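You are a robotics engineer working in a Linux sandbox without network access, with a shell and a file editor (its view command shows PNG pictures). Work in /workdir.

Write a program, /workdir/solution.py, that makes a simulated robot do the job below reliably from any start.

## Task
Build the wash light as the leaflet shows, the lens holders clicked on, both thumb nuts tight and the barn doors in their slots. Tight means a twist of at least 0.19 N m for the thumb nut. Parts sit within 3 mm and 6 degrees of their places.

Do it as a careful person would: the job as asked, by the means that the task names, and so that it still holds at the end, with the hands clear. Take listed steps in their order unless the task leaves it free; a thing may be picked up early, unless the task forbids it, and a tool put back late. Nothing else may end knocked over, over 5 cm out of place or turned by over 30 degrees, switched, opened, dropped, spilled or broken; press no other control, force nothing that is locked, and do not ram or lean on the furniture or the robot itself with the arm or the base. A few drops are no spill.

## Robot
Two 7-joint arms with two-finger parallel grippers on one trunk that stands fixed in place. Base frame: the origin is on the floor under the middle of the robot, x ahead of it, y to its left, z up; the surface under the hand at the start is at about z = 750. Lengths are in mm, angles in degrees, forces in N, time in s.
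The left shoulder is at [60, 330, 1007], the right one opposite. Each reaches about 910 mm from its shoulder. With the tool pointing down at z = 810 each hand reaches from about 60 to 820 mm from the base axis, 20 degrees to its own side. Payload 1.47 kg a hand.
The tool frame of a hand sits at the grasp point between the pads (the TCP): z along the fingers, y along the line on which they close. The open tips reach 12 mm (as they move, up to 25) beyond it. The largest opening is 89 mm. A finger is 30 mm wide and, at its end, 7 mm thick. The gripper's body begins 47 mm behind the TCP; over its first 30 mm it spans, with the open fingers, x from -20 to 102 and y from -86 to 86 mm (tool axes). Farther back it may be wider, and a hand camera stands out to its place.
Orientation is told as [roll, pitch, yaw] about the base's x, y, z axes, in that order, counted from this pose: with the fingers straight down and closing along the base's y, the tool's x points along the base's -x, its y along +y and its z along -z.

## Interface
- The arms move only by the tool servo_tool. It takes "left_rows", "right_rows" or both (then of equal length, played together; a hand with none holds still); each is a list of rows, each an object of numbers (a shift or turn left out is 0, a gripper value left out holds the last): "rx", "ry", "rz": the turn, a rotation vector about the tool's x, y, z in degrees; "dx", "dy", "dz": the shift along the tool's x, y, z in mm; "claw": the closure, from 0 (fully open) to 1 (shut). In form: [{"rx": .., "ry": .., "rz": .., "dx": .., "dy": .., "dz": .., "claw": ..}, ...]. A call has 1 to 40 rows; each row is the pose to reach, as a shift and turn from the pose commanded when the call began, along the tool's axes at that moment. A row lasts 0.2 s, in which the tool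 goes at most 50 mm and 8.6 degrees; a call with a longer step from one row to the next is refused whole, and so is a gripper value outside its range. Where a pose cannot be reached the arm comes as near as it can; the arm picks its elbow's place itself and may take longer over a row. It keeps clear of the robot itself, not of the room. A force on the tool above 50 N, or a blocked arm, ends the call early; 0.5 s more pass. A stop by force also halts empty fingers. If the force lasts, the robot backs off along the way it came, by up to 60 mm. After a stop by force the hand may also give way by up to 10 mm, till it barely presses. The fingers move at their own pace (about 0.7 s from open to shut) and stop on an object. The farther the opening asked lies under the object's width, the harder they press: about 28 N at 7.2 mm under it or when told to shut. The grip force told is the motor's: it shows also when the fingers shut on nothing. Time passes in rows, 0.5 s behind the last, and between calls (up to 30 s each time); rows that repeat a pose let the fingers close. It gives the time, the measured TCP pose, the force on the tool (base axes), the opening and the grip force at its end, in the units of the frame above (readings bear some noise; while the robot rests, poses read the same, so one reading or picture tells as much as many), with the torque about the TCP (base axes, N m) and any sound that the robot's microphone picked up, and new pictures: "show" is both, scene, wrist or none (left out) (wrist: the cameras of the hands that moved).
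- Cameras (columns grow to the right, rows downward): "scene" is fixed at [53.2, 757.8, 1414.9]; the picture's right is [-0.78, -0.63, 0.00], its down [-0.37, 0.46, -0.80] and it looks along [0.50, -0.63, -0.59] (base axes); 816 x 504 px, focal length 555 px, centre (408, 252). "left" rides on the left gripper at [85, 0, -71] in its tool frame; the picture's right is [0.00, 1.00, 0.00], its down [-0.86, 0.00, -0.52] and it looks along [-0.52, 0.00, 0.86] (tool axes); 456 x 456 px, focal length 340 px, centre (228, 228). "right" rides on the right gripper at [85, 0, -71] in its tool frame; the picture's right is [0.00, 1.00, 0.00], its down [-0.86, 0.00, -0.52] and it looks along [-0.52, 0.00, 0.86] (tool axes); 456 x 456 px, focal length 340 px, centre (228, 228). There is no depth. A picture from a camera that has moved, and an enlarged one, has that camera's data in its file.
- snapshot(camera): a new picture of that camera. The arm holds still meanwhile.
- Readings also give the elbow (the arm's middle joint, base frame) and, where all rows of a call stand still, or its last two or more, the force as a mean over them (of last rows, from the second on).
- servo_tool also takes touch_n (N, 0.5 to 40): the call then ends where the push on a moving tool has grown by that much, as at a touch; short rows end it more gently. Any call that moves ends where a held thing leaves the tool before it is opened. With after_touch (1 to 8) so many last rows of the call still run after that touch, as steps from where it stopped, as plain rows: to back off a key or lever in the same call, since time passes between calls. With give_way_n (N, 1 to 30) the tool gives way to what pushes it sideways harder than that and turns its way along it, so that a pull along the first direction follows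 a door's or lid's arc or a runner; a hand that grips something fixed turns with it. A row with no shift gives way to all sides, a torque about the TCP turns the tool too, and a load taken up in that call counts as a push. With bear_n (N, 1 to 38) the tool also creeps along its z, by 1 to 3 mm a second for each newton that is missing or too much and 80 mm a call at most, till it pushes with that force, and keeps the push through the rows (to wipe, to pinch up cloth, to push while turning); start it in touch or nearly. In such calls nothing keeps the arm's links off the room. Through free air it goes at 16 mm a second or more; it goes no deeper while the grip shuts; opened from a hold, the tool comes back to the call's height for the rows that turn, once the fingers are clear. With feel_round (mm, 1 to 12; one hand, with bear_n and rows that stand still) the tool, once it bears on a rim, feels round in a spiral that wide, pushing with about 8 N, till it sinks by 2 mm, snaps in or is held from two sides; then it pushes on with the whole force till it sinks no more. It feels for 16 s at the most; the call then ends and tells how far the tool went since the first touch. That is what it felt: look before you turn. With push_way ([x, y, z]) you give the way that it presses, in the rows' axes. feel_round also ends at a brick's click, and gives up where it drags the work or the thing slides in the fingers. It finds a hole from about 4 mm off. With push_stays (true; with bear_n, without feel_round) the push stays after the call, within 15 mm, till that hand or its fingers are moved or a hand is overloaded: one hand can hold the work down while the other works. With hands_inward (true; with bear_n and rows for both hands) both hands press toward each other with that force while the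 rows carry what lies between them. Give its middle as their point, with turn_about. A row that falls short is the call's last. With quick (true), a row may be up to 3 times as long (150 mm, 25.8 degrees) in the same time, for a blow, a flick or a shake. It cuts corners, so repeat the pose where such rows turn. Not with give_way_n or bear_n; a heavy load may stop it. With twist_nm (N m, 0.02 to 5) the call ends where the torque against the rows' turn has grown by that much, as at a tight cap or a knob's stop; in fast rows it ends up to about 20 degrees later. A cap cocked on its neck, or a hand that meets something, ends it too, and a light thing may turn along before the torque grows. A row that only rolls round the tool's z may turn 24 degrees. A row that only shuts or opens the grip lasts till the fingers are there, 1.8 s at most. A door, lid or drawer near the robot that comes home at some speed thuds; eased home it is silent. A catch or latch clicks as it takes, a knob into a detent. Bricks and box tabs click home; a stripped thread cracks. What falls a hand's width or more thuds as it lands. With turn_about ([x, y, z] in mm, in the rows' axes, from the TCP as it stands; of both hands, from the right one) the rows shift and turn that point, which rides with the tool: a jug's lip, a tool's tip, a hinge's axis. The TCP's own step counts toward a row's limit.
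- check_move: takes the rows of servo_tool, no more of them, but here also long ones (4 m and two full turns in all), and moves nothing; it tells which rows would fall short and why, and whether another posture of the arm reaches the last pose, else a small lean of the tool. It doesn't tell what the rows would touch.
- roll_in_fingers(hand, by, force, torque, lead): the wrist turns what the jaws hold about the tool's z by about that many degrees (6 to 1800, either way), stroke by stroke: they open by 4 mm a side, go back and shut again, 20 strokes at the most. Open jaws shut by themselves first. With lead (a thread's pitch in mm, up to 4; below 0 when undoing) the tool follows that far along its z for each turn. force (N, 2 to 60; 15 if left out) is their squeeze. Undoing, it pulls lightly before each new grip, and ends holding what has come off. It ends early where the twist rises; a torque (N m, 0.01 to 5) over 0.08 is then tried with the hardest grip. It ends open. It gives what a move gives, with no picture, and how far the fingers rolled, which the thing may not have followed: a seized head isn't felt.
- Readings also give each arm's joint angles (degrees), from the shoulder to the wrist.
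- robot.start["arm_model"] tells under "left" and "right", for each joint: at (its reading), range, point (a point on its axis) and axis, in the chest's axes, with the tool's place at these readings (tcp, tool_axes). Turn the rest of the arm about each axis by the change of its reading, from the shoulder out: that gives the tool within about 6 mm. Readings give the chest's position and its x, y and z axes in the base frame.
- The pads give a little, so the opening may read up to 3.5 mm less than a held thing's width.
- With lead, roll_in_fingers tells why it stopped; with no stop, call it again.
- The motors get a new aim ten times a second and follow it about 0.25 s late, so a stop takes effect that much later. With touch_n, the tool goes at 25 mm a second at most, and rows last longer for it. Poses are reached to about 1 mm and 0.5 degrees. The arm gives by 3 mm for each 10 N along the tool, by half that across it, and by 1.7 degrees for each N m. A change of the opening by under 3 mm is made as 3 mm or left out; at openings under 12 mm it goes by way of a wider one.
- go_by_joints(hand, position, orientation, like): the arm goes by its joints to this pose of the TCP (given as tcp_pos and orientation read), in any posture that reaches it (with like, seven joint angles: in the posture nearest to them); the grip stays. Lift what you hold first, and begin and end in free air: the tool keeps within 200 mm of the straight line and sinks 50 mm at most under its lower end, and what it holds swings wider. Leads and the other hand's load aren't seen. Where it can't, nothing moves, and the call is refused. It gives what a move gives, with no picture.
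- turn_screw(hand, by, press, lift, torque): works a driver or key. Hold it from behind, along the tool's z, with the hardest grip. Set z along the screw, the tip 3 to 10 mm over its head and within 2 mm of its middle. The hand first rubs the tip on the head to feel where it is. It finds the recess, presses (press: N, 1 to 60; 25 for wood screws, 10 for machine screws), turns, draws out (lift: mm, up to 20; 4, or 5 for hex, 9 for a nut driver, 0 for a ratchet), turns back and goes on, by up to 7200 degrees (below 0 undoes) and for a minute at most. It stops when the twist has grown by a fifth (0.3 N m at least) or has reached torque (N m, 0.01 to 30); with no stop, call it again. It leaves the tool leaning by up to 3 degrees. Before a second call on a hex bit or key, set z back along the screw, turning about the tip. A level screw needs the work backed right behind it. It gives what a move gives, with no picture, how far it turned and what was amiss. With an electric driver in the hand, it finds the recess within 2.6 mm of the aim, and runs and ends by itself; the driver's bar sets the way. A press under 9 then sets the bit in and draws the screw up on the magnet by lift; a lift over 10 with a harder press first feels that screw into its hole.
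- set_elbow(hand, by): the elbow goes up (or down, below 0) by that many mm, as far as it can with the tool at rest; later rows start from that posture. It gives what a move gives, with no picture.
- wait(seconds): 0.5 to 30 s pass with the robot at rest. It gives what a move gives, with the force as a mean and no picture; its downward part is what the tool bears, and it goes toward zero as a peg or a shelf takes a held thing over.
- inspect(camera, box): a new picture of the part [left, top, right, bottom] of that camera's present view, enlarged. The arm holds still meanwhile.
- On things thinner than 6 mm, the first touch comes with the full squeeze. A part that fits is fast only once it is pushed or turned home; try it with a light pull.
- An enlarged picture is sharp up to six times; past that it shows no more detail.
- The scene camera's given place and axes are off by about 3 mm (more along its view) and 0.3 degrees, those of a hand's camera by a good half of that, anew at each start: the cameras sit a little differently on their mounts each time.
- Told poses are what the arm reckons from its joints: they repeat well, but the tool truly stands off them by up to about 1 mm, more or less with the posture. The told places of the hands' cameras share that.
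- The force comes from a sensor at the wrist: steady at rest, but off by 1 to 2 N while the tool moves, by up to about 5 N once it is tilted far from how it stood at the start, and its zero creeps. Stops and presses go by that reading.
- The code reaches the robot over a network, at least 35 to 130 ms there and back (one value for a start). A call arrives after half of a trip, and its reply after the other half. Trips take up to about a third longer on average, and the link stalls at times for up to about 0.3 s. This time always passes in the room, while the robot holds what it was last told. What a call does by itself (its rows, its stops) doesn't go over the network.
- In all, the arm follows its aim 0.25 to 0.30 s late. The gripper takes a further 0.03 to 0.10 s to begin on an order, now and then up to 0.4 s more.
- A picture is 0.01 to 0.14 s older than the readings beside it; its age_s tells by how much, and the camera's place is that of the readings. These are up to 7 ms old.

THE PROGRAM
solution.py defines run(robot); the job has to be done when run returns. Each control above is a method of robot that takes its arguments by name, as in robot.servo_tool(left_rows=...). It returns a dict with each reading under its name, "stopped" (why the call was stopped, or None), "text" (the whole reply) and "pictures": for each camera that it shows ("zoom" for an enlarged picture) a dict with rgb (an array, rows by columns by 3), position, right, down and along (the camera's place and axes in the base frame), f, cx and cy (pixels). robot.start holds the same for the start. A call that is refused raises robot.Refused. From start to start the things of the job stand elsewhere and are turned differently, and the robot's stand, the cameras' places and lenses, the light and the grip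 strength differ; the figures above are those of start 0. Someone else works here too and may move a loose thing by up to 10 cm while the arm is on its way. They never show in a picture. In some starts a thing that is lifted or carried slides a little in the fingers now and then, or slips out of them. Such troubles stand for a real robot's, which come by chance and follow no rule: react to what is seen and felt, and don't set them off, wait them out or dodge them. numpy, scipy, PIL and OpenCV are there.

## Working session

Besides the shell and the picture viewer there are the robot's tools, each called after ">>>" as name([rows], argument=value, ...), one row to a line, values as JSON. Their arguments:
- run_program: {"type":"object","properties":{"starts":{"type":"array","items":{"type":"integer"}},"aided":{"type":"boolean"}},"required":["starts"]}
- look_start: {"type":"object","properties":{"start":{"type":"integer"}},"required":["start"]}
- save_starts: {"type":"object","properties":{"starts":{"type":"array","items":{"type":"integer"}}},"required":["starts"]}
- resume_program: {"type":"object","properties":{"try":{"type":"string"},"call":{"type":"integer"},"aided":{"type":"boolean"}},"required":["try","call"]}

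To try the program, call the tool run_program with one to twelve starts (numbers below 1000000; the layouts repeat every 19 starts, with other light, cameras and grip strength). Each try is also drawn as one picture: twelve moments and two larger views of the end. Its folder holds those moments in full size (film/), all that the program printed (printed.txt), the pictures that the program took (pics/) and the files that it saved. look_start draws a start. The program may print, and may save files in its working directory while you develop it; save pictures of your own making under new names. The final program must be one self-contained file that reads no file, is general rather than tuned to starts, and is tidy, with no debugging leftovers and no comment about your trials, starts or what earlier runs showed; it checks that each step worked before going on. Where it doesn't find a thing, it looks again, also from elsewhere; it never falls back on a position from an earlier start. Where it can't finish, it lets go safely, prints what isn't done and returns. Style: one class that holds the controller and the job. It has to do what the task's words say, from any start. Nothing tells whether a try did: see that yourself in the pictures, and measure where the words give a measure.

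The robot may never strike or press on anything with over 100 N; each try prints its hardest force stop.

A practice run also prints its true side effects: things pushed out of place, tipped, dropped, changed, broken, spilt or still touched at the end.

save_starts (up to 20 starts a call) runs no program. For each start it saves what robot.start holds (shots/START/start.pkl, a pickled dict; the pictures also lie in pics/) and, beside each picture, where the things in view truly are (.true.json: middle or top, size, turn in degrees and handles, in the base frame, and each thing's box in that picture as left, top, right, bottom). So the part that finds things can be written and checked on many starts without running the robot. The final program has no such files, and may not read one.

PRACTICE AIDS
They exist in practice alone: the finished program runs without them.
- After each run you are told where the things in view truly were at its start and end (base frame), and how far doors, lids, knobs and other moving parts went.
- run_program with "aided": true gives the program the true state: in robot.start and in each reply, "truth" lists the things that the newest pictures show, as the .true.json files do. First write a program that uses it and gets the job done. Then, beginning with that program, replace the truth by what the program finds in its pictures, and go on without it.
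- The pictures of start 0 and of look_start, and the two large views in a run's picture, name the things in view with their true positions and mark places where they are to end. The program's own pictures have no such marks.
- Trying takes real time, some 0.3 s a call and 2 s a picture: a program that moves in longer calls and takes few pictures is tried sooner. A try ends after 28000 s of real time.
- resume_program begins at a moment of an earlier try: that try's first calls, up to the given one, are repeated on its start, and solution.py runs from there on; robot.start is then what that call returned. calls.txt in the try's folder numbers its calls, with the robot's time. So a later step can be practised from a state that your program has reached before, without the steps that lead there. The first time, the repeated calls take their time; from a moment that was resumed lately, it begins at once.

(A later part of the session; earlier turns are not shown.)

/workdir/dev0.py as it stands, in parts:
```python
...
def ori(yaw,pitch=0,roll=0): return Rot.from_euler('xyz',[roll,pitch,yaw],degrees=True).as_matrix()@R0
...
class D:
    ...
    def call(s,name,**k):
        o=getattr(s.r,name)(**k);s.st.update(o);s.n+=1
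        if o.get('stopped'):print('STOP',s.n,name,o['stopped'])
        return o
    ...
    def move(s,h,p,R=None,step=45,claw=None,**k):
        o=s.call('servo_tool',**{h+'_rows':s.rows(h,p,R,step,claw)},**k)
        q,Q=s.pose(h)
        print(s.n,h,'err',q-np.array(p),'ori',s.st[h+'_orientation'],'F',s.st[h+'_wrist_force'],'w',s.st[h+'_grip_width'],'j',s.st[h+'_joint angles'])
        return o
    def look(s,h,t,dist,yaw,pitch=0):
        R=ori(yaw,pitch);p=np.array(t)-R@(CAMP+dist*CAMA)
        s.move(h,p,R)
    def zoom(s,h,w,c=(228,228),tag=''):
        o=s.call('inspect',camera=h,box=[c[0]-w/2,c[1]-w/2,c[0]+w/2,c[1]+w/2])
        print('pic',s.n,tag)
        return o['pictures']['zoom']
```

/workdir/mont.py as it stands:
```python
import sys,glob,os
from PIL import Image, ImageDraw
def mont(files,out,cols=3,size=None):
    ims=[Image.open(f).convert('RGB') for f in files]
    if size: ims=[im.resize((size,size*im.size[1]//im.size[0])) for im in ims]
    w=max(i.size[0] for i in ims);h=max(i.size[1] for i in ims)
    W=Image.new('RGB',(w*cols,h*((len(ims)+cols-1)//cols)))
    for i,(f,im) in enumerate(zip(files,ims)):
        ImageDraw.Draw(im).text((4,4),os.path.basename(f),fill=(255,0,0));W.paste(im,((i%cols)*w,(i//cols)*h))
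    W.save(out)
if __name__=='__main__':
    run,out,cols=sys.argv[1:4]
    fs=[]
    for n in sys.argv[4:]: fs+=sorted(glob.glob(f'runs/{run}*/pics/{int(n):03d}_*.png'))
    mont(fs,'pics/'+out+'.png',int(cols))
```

View /workdir/pics/a.png

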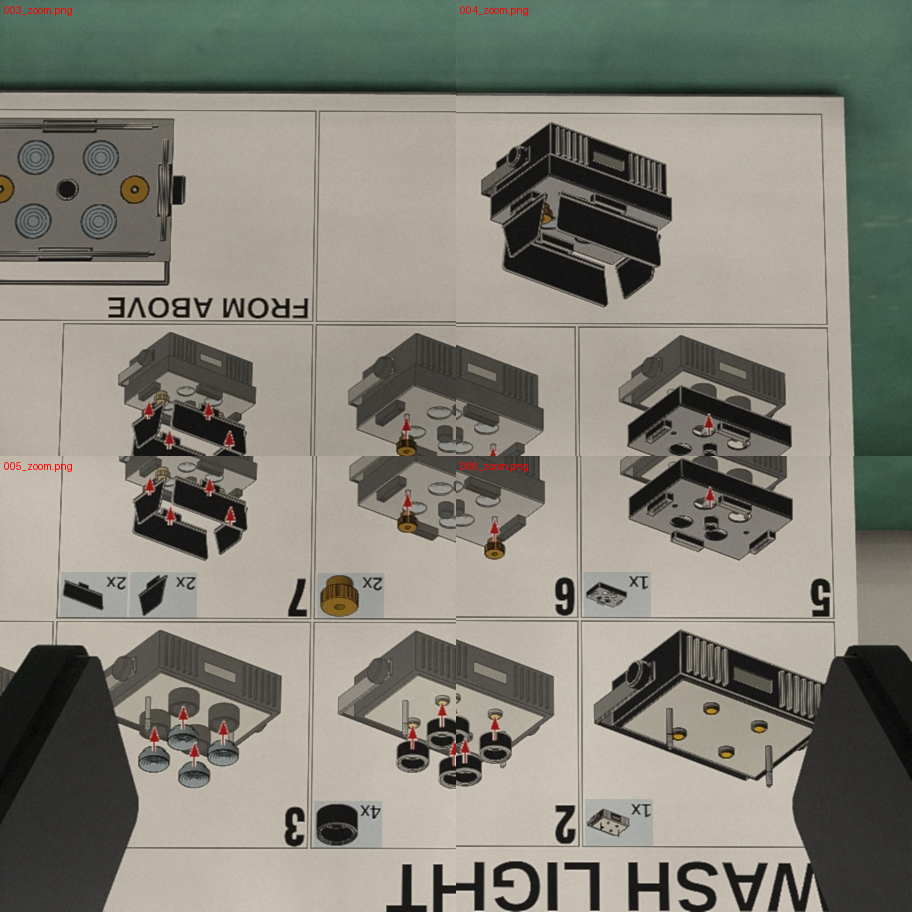

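View /workdir/pics/b.png

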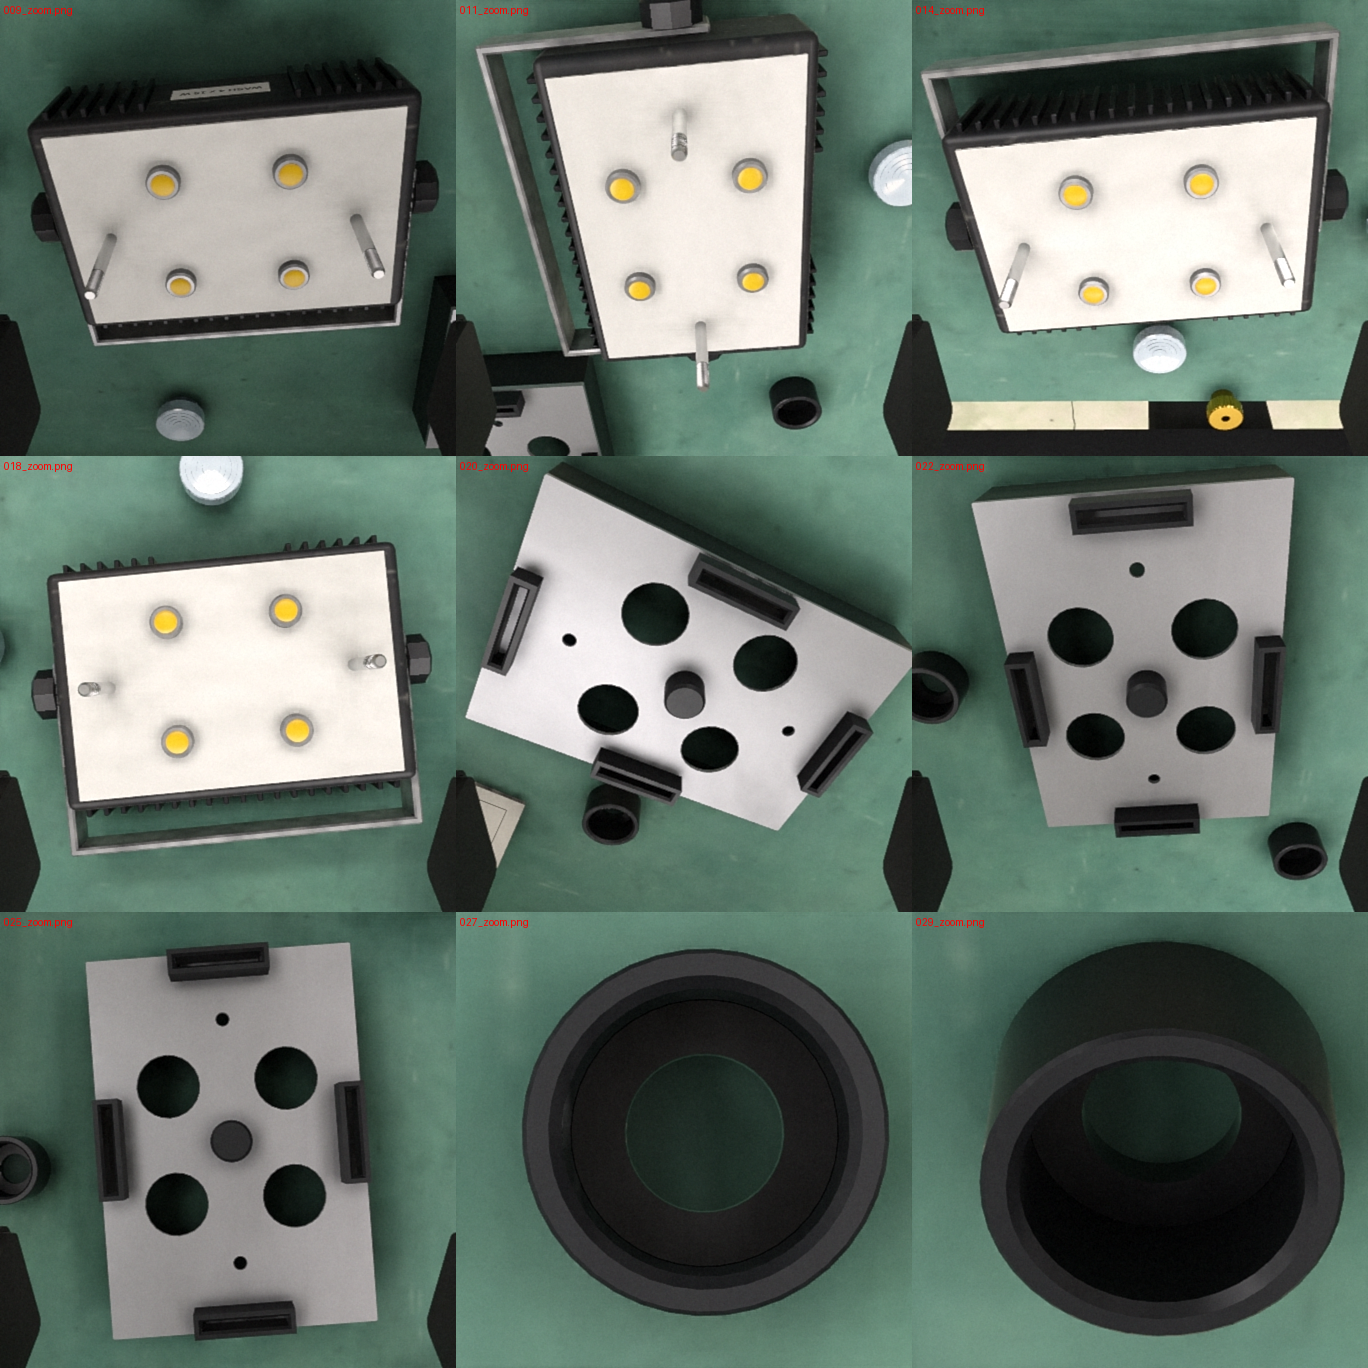

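View /workdir/pics/c.png

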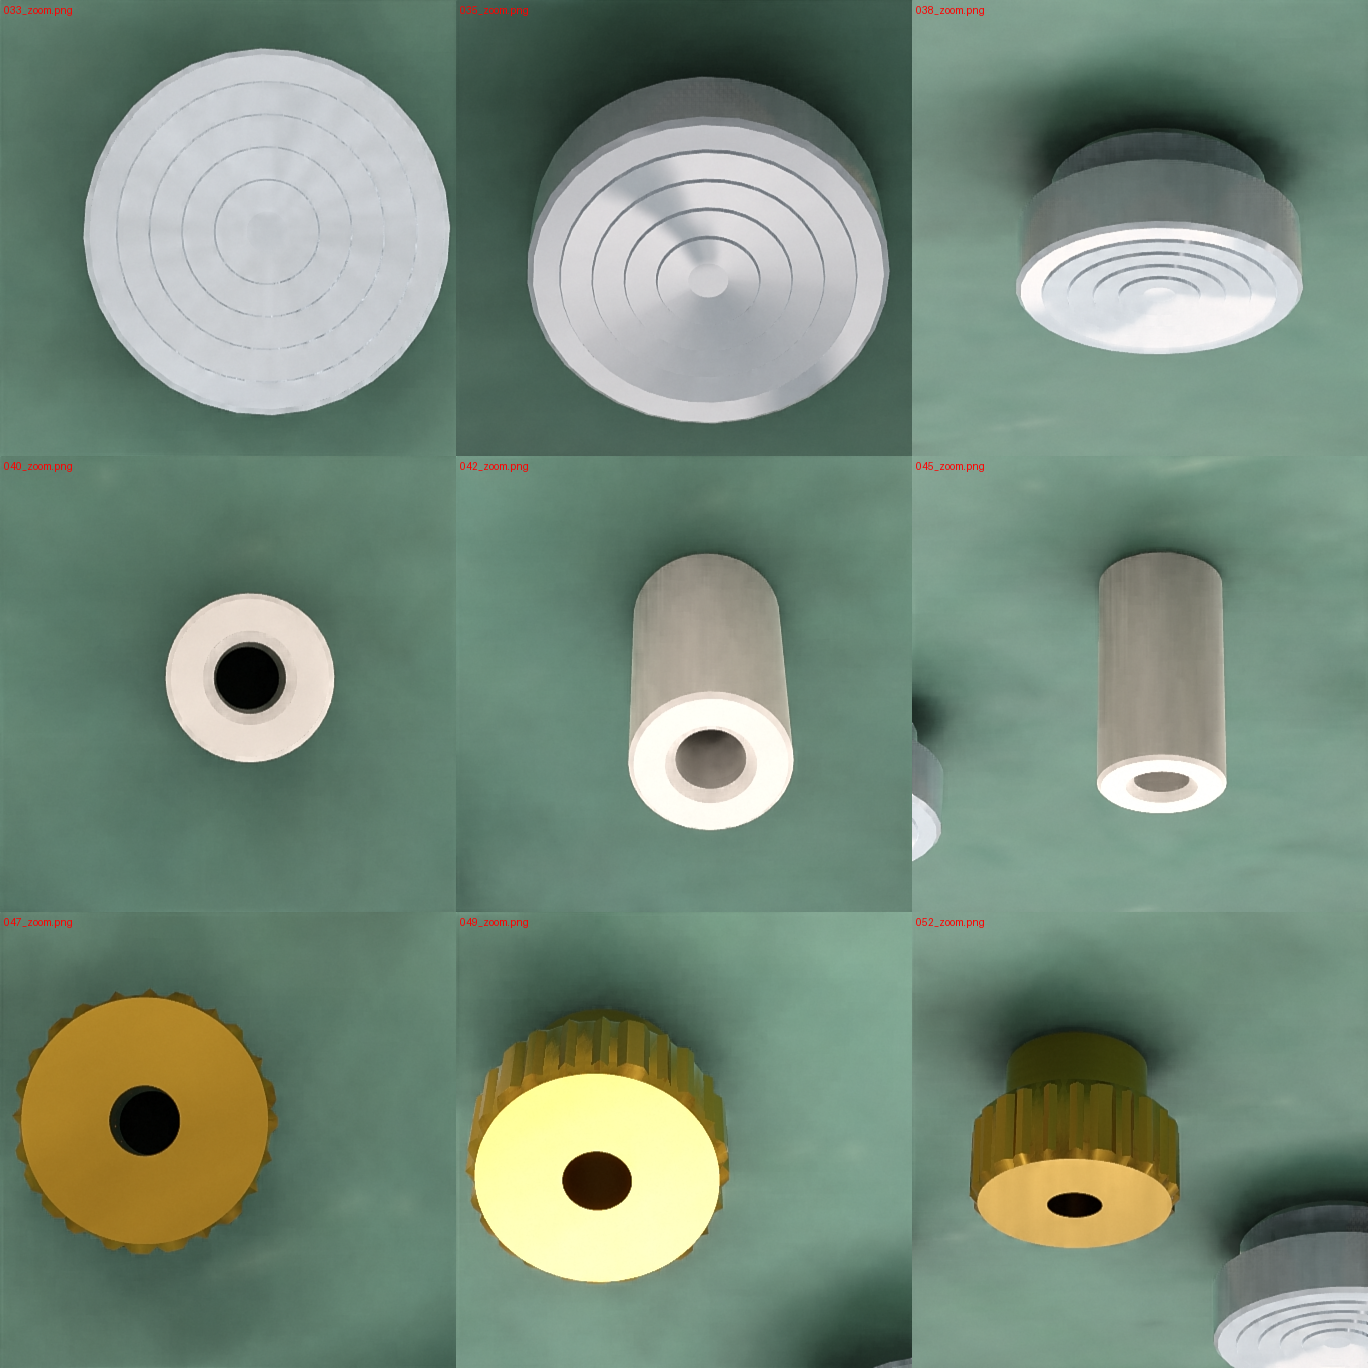

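View /workdir/pics/d.png

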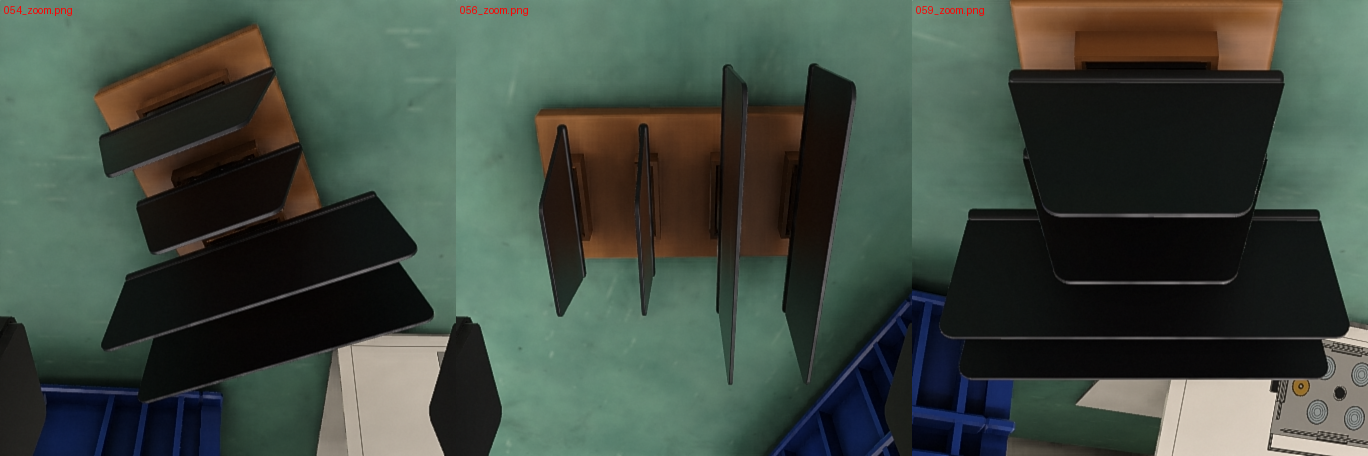

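```bash
cd /workdir && cat > vt.py <<'E'
import json,glob,numpy as np,cv2
from PIL import Image
np.set_printoptions(precision=2,suppress=True,linewidth=200)
def load(run,n,cam='*'):
    f=sorted(glob.glob(f'/workdir/runs/{run}*/pics/{n:03d}_{cam}.png'))[0]
    p=json.load(open(f[:-4]+'.json'))
    for k in('position','right','down','along'):p[k]=np.array(p[k])
    p['rgb']=np.array(Image.open(f).convert('RGB'));return p
def ray(p,uv):
    uv=np.asarray(uv,float)
    return ((uv[...,0]-p['cx'])/p['f'])[...,None]*p['right']+((uv[...,1]-p['cy'])/p['f'])[...,None]*p['down']+p['along']
def onz(p,uv,z):
    d=ray(p,uv);return p['position']+d*((z-p['position'][2])/d[...,2])[...,None]
def proj(p,X):
    d=np.asarray(X,float)-p['position'];w=d@p['along']
    return np.stack([p['cx']+p['f']*(d@p['right'])/w,p['cy']+p['f']*(d@p['down'])/w],-1)
def tri(obs):
    A=np.zeros((3,3));b=np.zeros(3)
    for p,uv in obs:
        d=ray(p,uv);d/=np.linalg.norm(d);M=np.eye(3)-np.outer(d,d);A+=M;b+=M@p['position']
    X=np.linalg.solve(A,b);return X,[np.round(proj(p,X)-uv,1) for p,uv in obs]
def ortho(p,c,yaw,z,half,res):
    a=np.radians(yaw);u=np.array([np.cos(a),np.sin(a),0]);v=np.array([-np.sin(a),np.cos(a),0])
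    xs=np.arange(-half[0],half[0]+1e-6,res);ys=np.arange(-half[1],half[1]+1e-6,res)
    X=np.array([c[0],c[1],z])+xs[None,:,None]*u+ys[:,None,None]*v
    uv=(proj(p,X)-.5).astype(np.float32)
    return cv2.remap(p['rgb'],uv[...,0],uv[...,1],cv2.INTER_CUBIC)
E
python3 - <<'E'
from vt import *
from scipy.optimize import least_squares
from scipy.spatial.transform import Rotation as Rot
P=[load('003',n) for n in (9,11,14,18)]
print({k:v for k,v in P[0].items() if k!='rgb'})
obs=[]
for p in P:
    r=p['rgb'].astype(int);m=((r[...,0]-r[...,2]>110)&(r[...,0]>200)).astype(np.uint8)
    n,l,st,c=cv2.connectedComponentsWithStats(m)
    c=np.array([c[i]+.5 for i in range(1,n) if st[i,4]>200]);X=onz(p,c,803)
    k=np.linalg.norm(X[:,:2]-[475,92],axis=1)<70;c=c[k];X=X[k]
    o=np.argsort(np.arctan2(X[:,1]-92,X[:,0]-475));obs.append(c[o]);print(X[o].ravel(),st[1:,4])
for i in range(4):print(tri([(p,o[i]) for p,o in zip(P,obs)]))
def cor(p,x):
    q=dict(p);B=np.stack([p['right'],p['down'],p['along']],1);q['position']=p['position']+B@x[:3]
    B=B@Rot.from_rotvec(x[3:6],degrees=True).as_matrix();q['right'],q['down'],q['along']=B.T;return q
def res(x):
    L=x[6:].reshape(4,3)
    return np.r_[np.concatenate([(proj(cor(p,x),L)-o).ravel() for p,o in zip(P,obs)])/.3,x[:3]/2,x[3:6]/.2]
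x0=np.r_[np.zeros(6),np.concatenate([tri([(p,o[i]) for p,o in zip(P,obs)])[0] for i in range(4)])]
s=least_squares(res,x0);print(s.x[:6],s.x[6:].reshape(4,3),s.fun*.3);L=s.x[6:].reshape(4,3);print(np.linalg.norm(L-np.roll(L,1,0),axis=1),L.mean(0))
x=s.x;P=[cor(p,x) for p in P]
print('stud',tri([(P[0],(91,294)),(P[1],(679-456,152)),(P[3],(85,690-456))]),tri([(P[0],(379,273)),(P[1],(702-456,382)),(P[3],(379,660-456))]))
print('corner',tri([(P[0],(41,139)),(P[1],(808-456,54)),(P[3],(58,582-456))]),tri([(P[0],(408,107)),(P[1],(800-456,346)),(P[3],(384,550-456))]),tri([(P[0],(96,325)),(P[1],(544-456,79)),(P[3],(77,803-456))]))
C=[cor(load('003',n),x) for n in (20,22,25)]
print('cover corner',tri([(C[0],(548-456,474-456)),(C[1],(1294-912,478-456)),(C[2],(350,943-912))]),tri([(C[0],(466-456,717-456)),(C[1],(972-912,503-456)),(C[2],(86,962-912))]),tri([(C[0],(778-456,830-456)),(C[1],(1048-912,826-456)),(C[2],(114,1339-912))]))
print('small hole',tri([(C[0],(569-456,640-456)),(C[1],(1137-912,569.5-456)),(C[2],(222.5,1019.5-912))]),tri([(C[0],(788.5-456,731-456)),(C[1],(1154-912,778.5-456)),(C[2],(240,1263-912))]))
print('knob',tri([(C[0],(684.5-456,702-456)),(C[1],(1147-912,701-456)),(C[2],(231.5,1141-912))]))
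import pickle;pickle.dump(x,open('x003.pkl','wb'))
E
```

```text
{'position': array([ 341.7,   92.4, 1021.3]), 'right': array([-0.,  1., -0.]), 'down': array([0.85, 0.  , 0.52]), 'along': array([ 0.52, -0.  , -0.85]), 'f': 516.7, 'cx': 228.0, 'cy': 228.0, 'age_s': 0.017}Traceback (most recent call last):
  File "<stdin>", line 10, in <module>
  File "/workdir/vt.py", line 13, in onz
    d=ray(p,uv);return p['position']+d*((z-p['position'][2])/d[...,2])[...,None]
  File "/workdir/vt.py", line 11, in ray
    return ((uv[...,0]-p['cx'])/p['f'])[...,None]*p['right']+((uv[...,1]-p['cy'])/p['f'])[...,None]*p['down']+p['along']
             ~~^^^^^^^
IndexError: index 0 is out of bounds for axis 0 with size 0
```

```bash
cd /workdir && cat > geo1.py <<'E'
from vt import *
from scipy.optimize import least_squares
from scipy.spatial.transform import Rotation as Rot
P=[load('003',n) for n in (9,11,14,18)]
obs=[]
for p in P:
    r=p['rgb'].astype(int);m=((r[...,0]-r[...,2]>80)&(r[...,0]>150)).astype(np.uint8)
    n,l,st,c=cv2.connectedComponentsWithStats(m);print(st[:,4],r[185,162])
    c=np.array([c[i]+.5 for i in range(1,n) if st[i,4]>200]);X=onz(p,c,803)
    k=np.linalg.norm(X[:,:2]-[475,92],axis=1)<70;c=c[k];X=X[k]
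    o=np.argsort(np.arctan2(X[:,1]-92,X[:,0]-475));obs.append(c[o]);print(X[o].ravel(),st[1:,4])
for i in range(4):print(tri([(p,o[i]) for p,o in zip(P,obs)]))
def cor(p,x):
    q=dict(p);B=np.stack([p['right'],p['down'],p['along']],1);q['position']=p['position']+B@x[:3]
    B=B@Rot.from_rotvec(x[3:6],degrees=True).as_matrix();q['right'],q['down'],q['along']=B.T;return q
def res(x):
    L=x[6:].reshape(4,3)
    return np.r_[np.concatenate([(proj(cor(p,x),L)-o).ravel() for p,o in zip(P,obs)])/.3,x[:3]/2,x[3:6]/.2]
x0=np.r_[np.zeros(6),np.concatenate([tri([(p,o[i]) for p,o in zip(P,obs)])[0] for i in range(4)])]
s=least_squares(res,x0);print(s.x[:6],s.x[6:].reshape(4,3),s.fun*.3);L=s.x[6:].reshape(4,3);print(np.linalg.norm(L-np.roll(L,1,0),axis=1),L.mean(0))
x=s.x;P=[cor(p,x) for p in P]
print('stud',tri([(P[0],(91,294)),(P[1],(679-456,152)),(P[3],(85,690-456))]),tri([(P[0],(379,273)),(P[1],(702-456,382)),(P[3],(379,660-456))]))
print('corner',tri([(P[0],(41,139)),(P[1],(808-456,54)),(P[3],(58,582-456))]),tri([(P[0],(408,107)),(P[1],(800-456,346)),(P[3],(384,550-456))]),tri([(P[0],(96,325)),(P[1],(544-456,79)),(P[3],(77,803-456))]))
C=[cor(load('003',n),x) for n in (20,22,25)]
print('cover corner',tri([(C[0],(548-456,474-456)),(C[1],(1294-912,478-456)),(C[2],(350,943-912))]),tri([(C[0],(466-456,717-456)),(C[1],(972-912,503-456)),(C[2],(86,962-912))]),tri([(C[0],(778-456,830-456)),(C[1],(1048-912,826-456)),(C[2],(114,1339-912))]))
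print('small hole',tri([(C[0],(569-456,640-456)),(C[1],(1137-912,569.5-456)),(C[2],(222.5,1019.5-912))]),tri([(C[0],(788.5-456,731-456)),(C[1],(1154-912,778.5-456)),(C[2],(240,1263-912))]))
print('knob',tri([(C[0],(684.5-456,702-456)),(C[1],(1147-912,701-456)),(C[2],(231.5,1141-912))]))
E
python3 geo1.py
```

```text
[206653    396    378    262    247] [201 161  50]
[451.33  61.17 803.   511.53  66.8  803.   505.87 126.96 803.   445.66 121.27 803.  ] [396 378 262 247]
[206481    439    416    306    294] [249 206  59]
[444.93  63.81 803.   505.02  69.29 803.   499.42 129.45 803.   439.29 124.01 803.  ] [439 416 306 294]
[205956    416    403    287    277    597] [225 194 114]
[441.63  57.55 803.   501.96  63.24 803.   496.49 123.32 803.   436.24 117.7  803.  ] [416 403 287 277 597]
[206252    425    420    423    416] [210 204 197]
[446.72  61.18 803.   506.47  66.7  803.   500.95 126.48 803.   441.21 120.99 803.  ] [425 420 423 416]
(array([447.13,  60.83, 810.22]), [array([-3.1, -1.1]), array([-2.5,  1. ]), array([-4.1,  0.1]), array([-2.5, -0.8])])
(array([505.3 ,  66.28, 810.05]), [array([-2.7, -1.2]), array([-2.4,  1.2]), array([-4.6,  0.4]), array([-2.3, -0.7])])
(array([499.79, 124.46, 810.03]), [array([-2.7, -1.3]), array([-2. ,  0.8]), array([-4.5,  0.7]), array([-2.2, -1. ])])
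(array([441.63, 118.99, 810.22]), [array([-2.9, -1.2]), array([-2.1,  0.8]), array([-4. ,  0.6]), array([-2.5, -1.1])])
[-1.19  0.67  0.27  0.13 -0.11  0.  ] [[447.66  60.49 810.54]
 [505.65  65.85 810.45]
 [500.3  123.88 810.36]
 [442.3  118.53 810.41]] [-0.36 -0.05 -0.38 -0.16 -0.4  -0.11 -0.3  -0.02  0.15  0.34  0.17  0.41  0.18  0.32  0.12  0.24  0.05 -0.32  0.13 -0.27  0.07 -0.2  -0.02 -0.23  0.11 -0.01  0.1   0.06  0.21  0.05  0.13 -0.06 -0.18
  0.1   0.04  0.2  -0.16  0.01]
[58.28 58.24 58.28 58.24] [473.98  92.19 810.44]
stud (array([479.85,  31.95, 848.3 ]), [array([-0.8, -0.9]), array([-0.5,  1.1]), array([-0.1,  0.4])]) (array([468.84, 152.41, 846.82]), [array([-2. , -2.6]), array([0.6, 2.5]), array([-0.1,  2.4])])
corner (array([427.34,   7.15, 805.25]), [array([-0.7, -0.3]), array([-0.2,  0.4]), array([0.3, 0.1])]) (array([412.35, 166.82, 806.39]), [array([-0.4, -0.3]), array([-0.5,  0.3]), array([ 0.1, -0.4])]) (array([535.64,  16.81, 806.13]), [array([-1.5,  0.1]), array([-0.5,  0.1]), array([ 1.6, -0.3])])
cover corner (array([543.94, 223.72, 783.72]), [array([-1.7, -1. ]), array([-0.1,  0.9]), array([-0.1,  0.9])]) (array([673.72, 232.67, 784.26]), [array([-0.7, -0.4]), array([-0.6,  0.6]), array([0.4, 0.4])]) (array([660.66, 418.62, 783.04]), [array([-1. , -0.9]), array([-0.1,  0.8]), array([0. , 0.7])])
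small hole (array([606.78, 260.86, 784.03]), [array([-0.2, -0.6]), array([-0.5,  0.7]), array([ 0. , -0.1])]) (array([598.21, 381.  , 783.48]), [array([-0.7, -0.7]), array([-0.5,  0.7]), array([0.5, 0.4])])
knob (array([602.42, 320.82, 796.77]), [array([-0.4, -0.6]), array([-0.6,  0.7]), array([0.3, 0.1])])
```

```bash
cd /workdir && cat dev0.py > solution.py; cat >> solution.py <<'E'
def run(robot):
    d=D(robot)
    t0=time.time()
    def show(o,h='left'):
        print(d.n,'t',o['clock'],'p',o[h+'_tcp_pos'],o[h+'_orientation'],'F',o[h+'_wrist_force'],'w',o[h+'_grip_width'],o[h+'_grip_force'],o['stopped'])
    def raw(rows,**k):
        o=d.call('servo_tool',left_rows=rows,**k);show(o);return o
    T=np.array([480,340,860.]);R=ori(90)
    T=np.array([400,350,860.])
    for i in range(5): d.move('left',T,R)
    for i in range(2): raw([{'dx':0}])
    for i in range(4): raw([{'dx':0.3}])
    for i in range(4): raw([{'dx':-0.3}])
    for i in range(2): raw([{'dz':20}]);raw([{'dz':-20}])
    for i in range(2): raw([{'dx':20}]);raw([{'dx':-20}])
    for i in range(2): raw([{'rz':20}]);raw([{'rz':-20}])
    o=d.call('wait',seconds=2);show(o);print(o['text'])
    for c in (0,.3,.45,.6,.8,1):
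        raw([{'claw':c}])
        d.move('left',[400,350,785],R)
        o=raw([{'dz':5*i} for i in range(1,7)],touch_n=3)
        o=d.call('wait',seconds=.5);show(o)
        raw([{'dz':-10}])
    print(o['text'])
    d.move('left',[450,250,950],ori(0))
    raw([{'claw':.6}])
    d.look('right',[450,250,990],330,90,-50);d.zoom('right',400)
    d.move('left',[450,250,950],ori(90));d.zoom('right',400);d.zoom('right',150,(228,170))
    print(d.call('check_move',left_rows=[{'dy':100},{'dy':400},{'dy':600}])['text'])
    print(d.call('check_move',left_rows=[{'dx':100}]))
    print(time.time()-t0)
E
```

```text
(no output)
```

>>> run_program(starts=[0])

```text
start 0: the program ran to its end; ended at 69 s after 67 calls; force stops 0; side effects: none; picture: runs/004_start0/film.png
truly, at the start (base frame, mm): wash light housing middle [483.0, 92.0, 800.0], turned -85.0 degrees; frosted lens middle [355.0, 81.0, 758.0], turned -22.0 degrees; frosted lens middle [397.0, -218.0, 758.0], turned 162.0 degrees; frosted lens middle [670.0, 53.0, 758.0], turned 176.0 degrees; frosted lens middle [454.0, -59.0, 758.0], turned -159.0 degrees; front cover middle [601.0, 320.0, 774.0], turned 94.0 degrees; cover spacer middle [429.0, -125.0, 765.0], turned -96.0 degrees; cover spacer middle [376.0, -158.0, 765.0], turned -136.0 degrees; long barn door middle [685.0, -186.0, 800.0], turned -68.0 degrees; long barn door middle [648.0, -202.0, 800.0], turned -68.0 degrees; short barn door middle [610.0, -217.0, 800.0], turned -68.0 degrees; short barn door middle [573.0, -232.0, 800.0], turned -68.0 degrees; lens holder middle [719.0, 335.0, 760.0], turned -72.0 degrees; lens holder middle [498.0, 466.0, 760.0], turned -122.0 degrees; lens holder middle [394.0, 269.0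, 760.0], turned 105.0 degrees; lens holder middle [383.0, 430.0, 760.0], turned -67.0 degrees
truly, at the end (base frame, mm): wash light housing middle [483.0, 92.0, 800.0], turned -85.0 degrees; frosted lens middle [355.0, 81.0, 758.0], turned -22.0 degrees; frosted lens middle [397.0, -218.0, 758.0], turned 162.0 degrees; frosted lens middle [670.0, 53.0, 758.0], turned 176.0 degrees; frosted lens middle [454.0, -59.0, 758.0], turned -159.0 degrees; front cover middle [601.0, 320.0, 774.0], turned 94.0 degrees; cover spacer middle [429.0, -125.0, 765.0], turned -96.0 degrees; cover spacer middle [376.0, -158.0, 765.0], turned -136.0 degrees; long barn door middle [685.0, -186.0, 800.0], turned -68.0 degrees; long barn door middle [648.0, -202.0, 800.0], turned -68.0 degrees; short barn door middle [610.0, -217.0, 800.0], turned -68.0 degrees; short barn door middle [573.0, -232.0, 800.0], turned -68.0 degrees; lens holder middle [719.0, 335.0, 760.0], turned -72.0 degrees; lens holder middle [498.0, 466.0, 760.0], turned -122.0 degrees; lens holder middle [394.0, 269.0, 760.0], turned 105.0 degrees; lens holder middle [383.0, 430.0, 760.0], turned -67.0 degrees
0, 90.0] F [-0.2, 0.1, 0.1] w 17.8 0.1 None
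53 t 52.8 p [399.9, 350.4, 785.2] [-0.1, 0.0, 90.0] F [-0.3, 0.0, -0.3] w 17.8 0.1 None
54 t 53.8 p [399.9, 350.4, 785.2] [-0.1, 0.0, 90.0] F [-0.2, 0.2, -0.4] w 0.0 22.6 None
55 left err [-0.1  0.4  0.2] ori [-0.1, 0.0, 90.0] F [-0.1, 0.0, -0.4] w 0.0 j [34.5, -3.2, -38.7, 155.5, -4.3, 27.0, -90.3]
STOP 56 servo_tool stopped in row 4 (left hand): the force on the tool changed by as much as was asked; the commanded pose now lies on the row's line, as far along as the tool got
56 t 56.1 p [400.1, 350.7, 774.3] [0.0, 0.0, 90.0] F [-0.6, 0.5, 1.1] w 0.0 22.6 stopped in row 4 (left hand): the force on the tool changed by as much as was asked; the commanded pose now lies on the row's line, as far along as the tool got
57 t 57.1 p [400.1, 350.7, 774.3] [0.0, 0.0, 90.0] F [-0.3, 0.1, -0.1] w 0.0 22.5 None
58 t 57.9 p [399.6, 350.2, 784.1] [-0.1, 0.0, 90.0] F [-0.3, 0.2, -0.2] w 0.0 22.3 None
clock: 57.1
left_tcp_pos: [400.1, 350.7, 774.3]
left_orientation: [0.0, 0.0, 90.0]
left_wrist_force: [-0.3, 0.1, -0.1]
left_mean force: [-0.26, -0.02, 0.37]
left_ft_torque: [-0.02, -0.03, -0.01]
left_grip_width: 0.0
left_grip_force: 22.5
left_joint angles: [35.0, -0.3, -38.6, 155.6, -0.4, 24.6, -93.3]
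left_elbow: [111.3, 334.1, 1299.8]
right_tcp_pos: [375.0, -112.9, 1101.7]
right_orientation: [0.0, 0.0, 0.0]
right_wrist_force: [-0.5, 0.0, -0.1]
right_mean force: [-0.49, 0.03, -0.03]
right_ft_torque: [0.0, -0.09, 0.0]
right_grip_width: 88.9
right_grip_force: 0.1
right_joint angles: [55.4, -19.1, -17.0, 113.1, -5.5, 85.3, -140.2]
right_elbow: [45.0, -378.9, 1299.9]
chest position: [-0.0, -0.0, 1006.9]
chest axes: [[1.0, 0.0, 0.0], [0.0, 1.0, 0.0], [0.0, 0.0, 1.0]]
59 left err [ 0.  -0.6  0.1] ori [0.0, -0.2, -0.2] F [-0.4, 0.2, -0.2] w 0.0 j [49.1, -15.6, -35.1, 133.1, -10.3, 60.0, -160.0]
60 t 62.4 p [450.0, 249.4, 950.0] [0.0, -0.2, -0.1] F [-0.2, 0.1, -0.2] w 36.0 0.0 None
61 right err [ -6.8  -13.55   3.59] ori [5.2, -46.0, 78.5] F [-0.5, -0.5, -0.1] w 88.9 j [147.1, -108.3, -51.2, 122.4, -85.1, 85.9, -175.8]
pic 62 
63 left err [ 0.6  0.9 -0.2] ori [0.2, 0.1, 90.2] F [-0.4, 0.0, 0.0] w 36.0 j [39.0, -13.7, -26.1, 132.8, -6.8, 60.0, -72.7]
pic 64 
pic 65 
left hand would fall short: row 2, 3 (row 2: the arm would meet the robot's body; short by 99.0 mm and 0.0 degrees; another posture of the arm reaches the last pose)
{'stopped': None, 'text': 'every row is in reach', 'every row is in reach': '', 'pictures': {}}
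78.63600873947144
```

```bash
cd /workdir; cat runs/004_start0/printed.txt; ls runs/004_start0/pics
```

```text
1 left err [-0.4  0.3 -0.5] ori [0.1, -0.2, 90.1] F [-0.2, 0.0, 0.0] w 88.9 j [31.0, -18.2, -35.0, 151.7, -15.1, 44.6, -81.6]
2 left err [ 0.  -0.8 -0.1] ori [-0.3, 0.1, 90.0] F [-0.2, -0.1, 0.1] w 88.9 j [31.0, -18.5, -35.1, 151.9, -15.0, 44.2, -81.8]
3 left err [ 0.1 -0.4 -0.1] ori [0.5, 0.0, 90.0] F [-0.1, 0.0, 0.2] w 88.9 j [31.3, -18.0, -35.2, 151.3, -14.5, 45.0, -82.1]
4 left err [-0.3  0.8  0.9] ori [-0.3, 0.1, 90.0] F [-0.2, 0.0, 0.0] w 88.9 j [30.8, -18.7, -35.1, 151.9, -15.1, 44.3, -81.9]
5 left err [ 0.3 -0.1 -0.6] ori [-0.2, 0.1, 90.0] F [-0.3, -0.1, 0.0] w 88.9 j [31.0, -18.4, -35.1, 151.9, -14.9, 44.1, -81.9]
6 t 7.1 p [400.3, 349.9, 859.5] [-0.3, 0.1, 90.0] F [-0.2, 0.1, 0.0] w 88.9 0.1 None
7 t 8.0 p [400.3, 349.9, 859.5] [-0.3, 0.1, 90.0] F [-0.2, 0.0, -0.1] w 88.9 0.0 None
8 t 8.8 p [400.3, 349.9, 859.5] [-0.3, 0.1, 90.0] F [-0.3, 0.1, -0.1] w 88.9 0.1 None
9 t 9.6 p [400.3, 349.9, 859.5] [-0.3, 0.1, 90.0] F [-0.1, 0.0, 0.0] w 88.9 0.1 None
10 t 10.4 p [400.3, 348.6, 859.4] [-0.3, 0.1, 90.0] F [-0.1, 0.0, 0.2] w 88.9 0.0 None
11 t 11.2 p [400.3, 348.7, 859.4] [-0.3, 0.1, 90.0] F [-0.2, 0.1, 0.1] w 88.9 0.1 None
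12 t 12.0 p [400.3, 348.7, 859.4] [-0.3, 0.1, 90.0] F [-0.3, 0.1, 0.0] w 88.9 0.0 None
13 t 12.8 p [400.3, 348.7, 859.4] [-0.3, 0.1, 90.0] F [-0.3, -0.1, 0.1] w 88.9 0.1 None
14 t 13.6 p [401.0, 349.3, 859.5] [-0.3, 0.1, 90.0] F [-0.3, 0.1, 0.0] w 88.9 0.0 None
15 t 14.4 p [400.4, 350.0, 859.5] [-0.3, 0.1, 90.0] F [-0.2, -0.1, 0.1] w 88.9 0.1 None
16 t 15.2 p [400.1, 349.8, 839.7] [0.0, 0.1, 89.9] F [-0.1, -0.1, 0.0] w 88.9 0.0 None
17 t 16.0 p [400.4, 349.6, 859.9] [-0.1, 0.1, 89.9] F [-0.2, 0.2, -0.1] w 88.9 0.0 None
18 t 16.8 p [400.5, 350.0, 839.6] [0.0, 0.1, 89.9] F [-0.1, 0.0, -0.2] w 88.9 0.1 None
19 t 17.6 p [400.0, 350.0, 859.5] [-0.1, 0.1, 89.9] F [-0.3, 0.1, -0.2] w 88.9 0.1 None
20 t 18.4 p [400.0, 330.1, 859.9] [0.0, 0.0, 89.9] F [-0.2, -0.1, -0.1] w 88.9 0.1 None
21 t 19.2 p [400.5, 349.7, 859.9] [-0.1, 0.1, 89.9] F [-0.2, -0.1, -0.2] w 88.9 0.0 None
22 t 20.0 p [400.0, 329.7, 859.9] [0.0, 0.0, 90.0] F [-0.2, 0.1, 0.0] w 88.9 0.1 None
23 t 20.8 p [400.2, 350.0, 859.9] [-0.1, 0.1, 89.9] F [-0.3, -0.2, 0.0] w 88.9 0.0 None
24 t 21.6 p [400.5, 349.1, 859.7] [-0.1, 0.1, 69.8] F [-0.3, -0.1, -0.1] w 88.9 0.1 None
25 t 22.5 p [400.5, 349.5, 859.8] [-0.1, 0.1, 89.9] F [-0.4, -0.1, 0.0] w 88.9 0.0 None
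26 t 23.3 p [400.5, 349.6, 859.7] [-0.1, 0.1, 69.6] F [-0.2, 0.2, -0.4] w 88.9 0.1 None
27 t 24.1 p [400.9, 350.0, 859.9] [-0.1, 0.1, 90.2] F [-0.3, 0.0, 0.1] w 88.9 0.0 None
28 t 26.6 p [400.9, 350.0, 860.0] [-0.2, 0.0, 89.9] F [-0.2, -0.1, 0.1] w 88.9 0.0 None
clock: 26.6
left_tcp_pos: [400.9, 350.0, 860.0]
left_orientation: [-0.2, 0.0, 89.9]
left_wrist_force: [-0.2, -0.1, 0.1]
left_mean force: [-0.27, -0.01, 0.07]
left_ft_torque: [0.02, -0.02, -0.01]
left_grip_width: 88.9
left_grip_force: 0.0
left_joint angles: [31.0, -18.3, -35.1, 151.7, -14.9, 44.3, -82.0]
left_elbow: [32.1, 381.9, 1299.1]
right_tcp_pos: [375.0, -112.8, 1101.7]
right_orientation: [0.0, 0.0, 0.0]
right_wrist_force: [-0.2, 0.1, 0.1]
right_mean force: [-0.17, 0.17, 0.07]
right_ft_torque: [-0.02, -0.03, 0.0]
right_grip_width: 88.9
right_grip_force: 0.1
right_joint angles: [55.5, -19.1, -17.0, 113.1, -5.5, 85.3, -140.2]
right_elbow: [45.0, -378.9, 1299.9]
chest position: [-0.0, -0.0, 1006.9]
chest axes: [[1.0, 0.0, 0.0], [0.0, 1.0, 0.0], [0.0, 0.0, 1.0]]
29 t 27.4 p [400.9, 350.0, 860.0] [-0.2, 0.0, 89.9] F [-0.2, -0.1, 0.1] w 88.9 0.0 None
30 left err [-0.9  0.   0. ] ori [0.5, 0.0, 89.9] F [-0.4, 0.1, -0.2] w 88.9 j [35.2, -3.0, -39.2, 155.1, -4.1, 27.7, -90.4]
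STOP 31 servo_tool stopped in row 6 (left hand): the force on the tool changed by as much as was asked; the commanded pose now lies on the row's line, as far along as the tool got
31 t 30.3 p [398.9, 349.2, 762.6] [0.3, 0.0, 90.0] F [-1.2, 0.3, 1.2] w 88.9 0.2 stopped in row 6 (left hand): the force on the tool changed by as much as was asked; the commanded pose now lies on the row's line, as far along as the tool got
32 t 31.3 p [399.0, 349.3, 762.6] [0.3, 0.0, 90.0] F [-0.5, -0.1, 0.4] w 88.9 0.0 None
33 t 32.1 p [398.8, 349.4, 772.3] [0.3, 0.0, 90.0] F [-0.4, 0.0, -0.2] w 88.9 0.1 None
34 t 33.1 p [398.9, 349.4, 772.3] [0.3, 0.0, 90.0] F [-0.1, 0.1, -0.2] w 61.9 0.1 None
35 left err [0.7 0.4 0.5] ori [0.0, 0.0, 90.0] F [-0.5, 0.2, 0.0] w 61.9 j [35.0, -3.1, -39.1, 155.2, -4.2, 27.2, -90.4]
STOP 36 servo_tool stopped in row 5 (left hand): the force on the tool changed by as much as was asked; the commanded pose now lies on the row's line, as far along as the tool got
36 t 35.7 p [400.0, 350.5, 770.6] [0.1, 0.0, 90.0] F [-0.2, 0.0, 0.3] w 61.9 0.6 stopped in row 5 (left hand): the force on the tool changed by as much as was asked; the commanded pose now lies on the row's line, as far along as the tool got
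37 t 36.8 p [400.1, 350.4, 770.6] [0.1, 0.0, 90.0] F [-0.3, 0.0, -0.1] w 61.9 0.0 None
38 t 37.6 p [399.8, 350.1, 780.4] [0.1, 0.0, 90.0] F [-0.4, 0.2, -0.1] w 61.9 0.1 None
39 t 38.6 p [399.9, 350.1, 780.4] [0.1, 0.0, 90.0] F [-0.3, 0.1, -0.2] w 48.6 0.1 None
40 left err [0.7 0.3 0.3] ori [0.0, 0.0, 90.0] F [-0.2, -0.1, 0.2] w 48.6 j [34.9, -3.0, -39.0, 155.2, -4.1, 27.2, -90.5]
STOP 41 servo_tool stopped in row 5 (left hand): the force on the tool changed by as much as was asked; the commanded pose now lies on the row's line, as far along as the tool got
41 t 40.9 p [400.9, 350.9, 773.1] [0.1, 0.0, 90.0] F [-0.7, 0.4, 1.2] w 48.6 0.1 stopped in row 5 (left hand): the force on the tool changed by as much as was asked; the commanded pose now lies on the row's line, as far along as the tool got
42 t 41.9 p [400.1, 350.2, 773.0] [0.1, 0.0, 90.0] F [-0.3, 0.3, 0.2] w 48.6 0.0 None
43 t 42.7 p [400.3, 350.2, 783.3] [0.0, 0.0, 90.0] F [-0.5, 0.2, -0.3] w 48.6 0.0 None
44 t 43.7 p [400.4, 350.1, 783.3] [0.0, 0.0, 90.0] F [-0.5, 0.1, -0.2] w 36.0 0.1 None
45 left err [ 0.2  0.  -0.4] ori [0.0, 0.0, 90.0] F [-0.4, 0.1, -0.2] w 36.0 j [34.8, -2.8, -38.8, 155.3, -3.9, 26.9, -90.5]
STOP 46 servo_tool stopped in row 4 (left hand): the force on the tool changed by as much as was asked; the commanded pose now lies on the row's line, as far along as the tool got
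46 t 45.9 p [399.9, 349.9, 774.4] [0.1, 0.0, 90.0] F [-0.8, 0.8, 1.4] w 36.0 0.0 stopped in row 4 (left hand): the force on the tool changed by as much as was asked; the commanded pose now lies on the row's line, as far along as the tool got
47 t 47.0 p [400.1, 349.8, 774.4] [0.0, 0.0, 90.0] F [-0.6, 0.4, 0.5] w 36.0 0.0 None
48 t 47.8 p [400.1, 349.7, 784.0] [0.0, 0.0, 90.0] F [-0.3, 0.1, -0.2] w 36.0 0.0 None
49 t 48.8 p [400.2, 349.6, 784.0] [0.0, 0.0, 90.0] F [-0.1, 0.1, -0.2] w 17.8 0.1 None
50 left err [-0.4  0.5 -0.4] ori [0.0, 0.0, 90.0] F [-0.3, 0.0, -0.3] w 17.8 j [34.6, -3.1, -38.8, 155.5, -4.3, 27.0, -90.4]
STOP 51 servo_tool stopped in row 4 (left hand): the force on the tool changed by as much as was asked; the commanded pose now lies on the row's line, as far along as the tool got
51 t 51.0 p [400.3, 350.7, 775.1] [0.0, 0.0, 90.0] F [-0.3, 0.5, 0.6] w 17.8 0.0 stopped in row 4 (left hand): the force on the tool changed by as much as was asked; the commanded pose now lies on the row's line, as far along as the tool got
52 t 52.0 p [400.2, 350.7, 775.1] [0.0, 0.0, 90.0] F [-0.2, 0.1, 0.1] w 17.8 0.1 None
53 t 52.8 p [399.9, 350.4, 785.2] [-0.1, 0.0, 90.0] F [-0.3, 0.0, -0.3] w 17.8 0.1 None
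54 t 53.8 p [399.9, 350.4, 785.2] [-0.1, 0.0, 90.0] F [-0.2, 0.2, -0.4] w 0.0 22.6 None
55 left err [-0.1  0.4  0.2] ori [-0.1, 0.0, 90.0] F [-0.1, 0.0, -0.4] w 0.0 j [34.5, -3.2, -38.7, 155.5, -4.3, 27.0, -90.3]
STOP 56 servo_tool stopped in row 4 (left hand): the force on the tool changed by as much as was asked; the commanded pose now lies on the row's line, as far along as the tool got
56 t 56.1 p [400.1, 350.7, 774.3] [0.0, 0.0, 90.0] F [-0.6, 0.5, 1.1] w 0.0 22.6 stopped in row 4 (left hand): the force on the tool changed by as much as was asked; the commanded pose now lies on the row's line, as far along as the tool got
57 t 57.1 p [400.1, 350.7, 774.3] [0.0, 0.0, 90.0] F [-0.3, 0.1, -0.1] w 0.0 22.5 None
58 t 57.9 p [399.6, 350.2, 784.1] [-0.1, 0.0, 90.0] F [-0.3, 0.2, -0.2] w 0.0 22.3 None
clock: 57.1
left_tcp_pos: [400.1, 350.7, 774.3]
left_orientation: [0.0, 0.0, 90.0]
left_wrist_force: [-0.3, 0.1, -0.1]
left_mean force: [-0.26, -0.02, 0.37]
left_ft_torque: [-0.02, -0.03, -0.01]
left_grip_width: 0.0
left_grip_force: 22.5
left_joint angles: [35.0, -0.3, -38.6, 155.6, -0.4, 24.6, -93.3]
left_elbow: [111.3, 334.1, 1299.8]
right_tcp_pos: [375.0, -112.9, 1101.7]
right_orientation: [0.0, 0.0, 0.0]
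right_wrist_force: [-0.5, 0.0, -0.1]
right_mean force: [-0.49, 0.03, -0.03]
right_ft_torque: [0.0, -0.09, 0.0]
right_grip_width: 88.9
right_grip_force: 0.1
right_joint angles: [55.4, -19.1, -17.0, 113.1, -5.5, 85.3, -140.2]
right_elbow: [45.0, -378.9, 1299.9]
chest position: [-0.0, -0.0, 1006.9]
chest axes: [[1.0, 0.0, 0.0], [0.0, 1.0, 0.0], [0.0, 0.0, 1.0]]
59 left err [ 0.  -0.6  0.1] ori [0.0, -0.2, -0.2] F [-0.4, 0.2, -0.2] w 0.0 j [49.1, -15.6, -35.1, 133.1, -10.3, 60.0, -160.0]
60 t 62.4 p [450.0, 249.4, 950.0] [0.0, -0.2, -0.1] F [-0.2, 0.1, -0.2] w 36.0 0.0 None
61 right err [ -6.8  -13.55   3.59] ori [5.2, -46.0, 78.5] F [-0.5, -0.5, -0.1] w 88.9 j [147.1, -108.3, -51.2, 122.4, -85.1, 85.9, -175.8]
pic 62 
63 left err [ 0.6  0.9 -0.2] ori [0.2, 0.1, 90.2] F [-0.4, 0.0, 0.0] w 36.0 j [39.0, -13.7, -26.1, 132.8, -6.8, 60.0, -72.7]
pic 64 
pic 65 
left hand would fall short: row 2, 3 (row 2: the arm would meet the robot's body; short by 99.0 mm and 0.0 degrees; another posture of the arm reaches the last pose)
{'stopped': None, 'text': 'every row is in reach', 'every row is in reach': '', 'pictures': {}}
78.63600873947144
000_left.json
000_left.png
000_right.json
000_right.png
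000_scene.json
000_scene.png
073_zoom.json
073_zoom.png
076_zoom.json
076_zoom.png
077_zoom.json
077_zoom.png
```

```bash
cd /workdir && python3 mont.py 004 a 3 73 76 77
```

```text
(no output)
```

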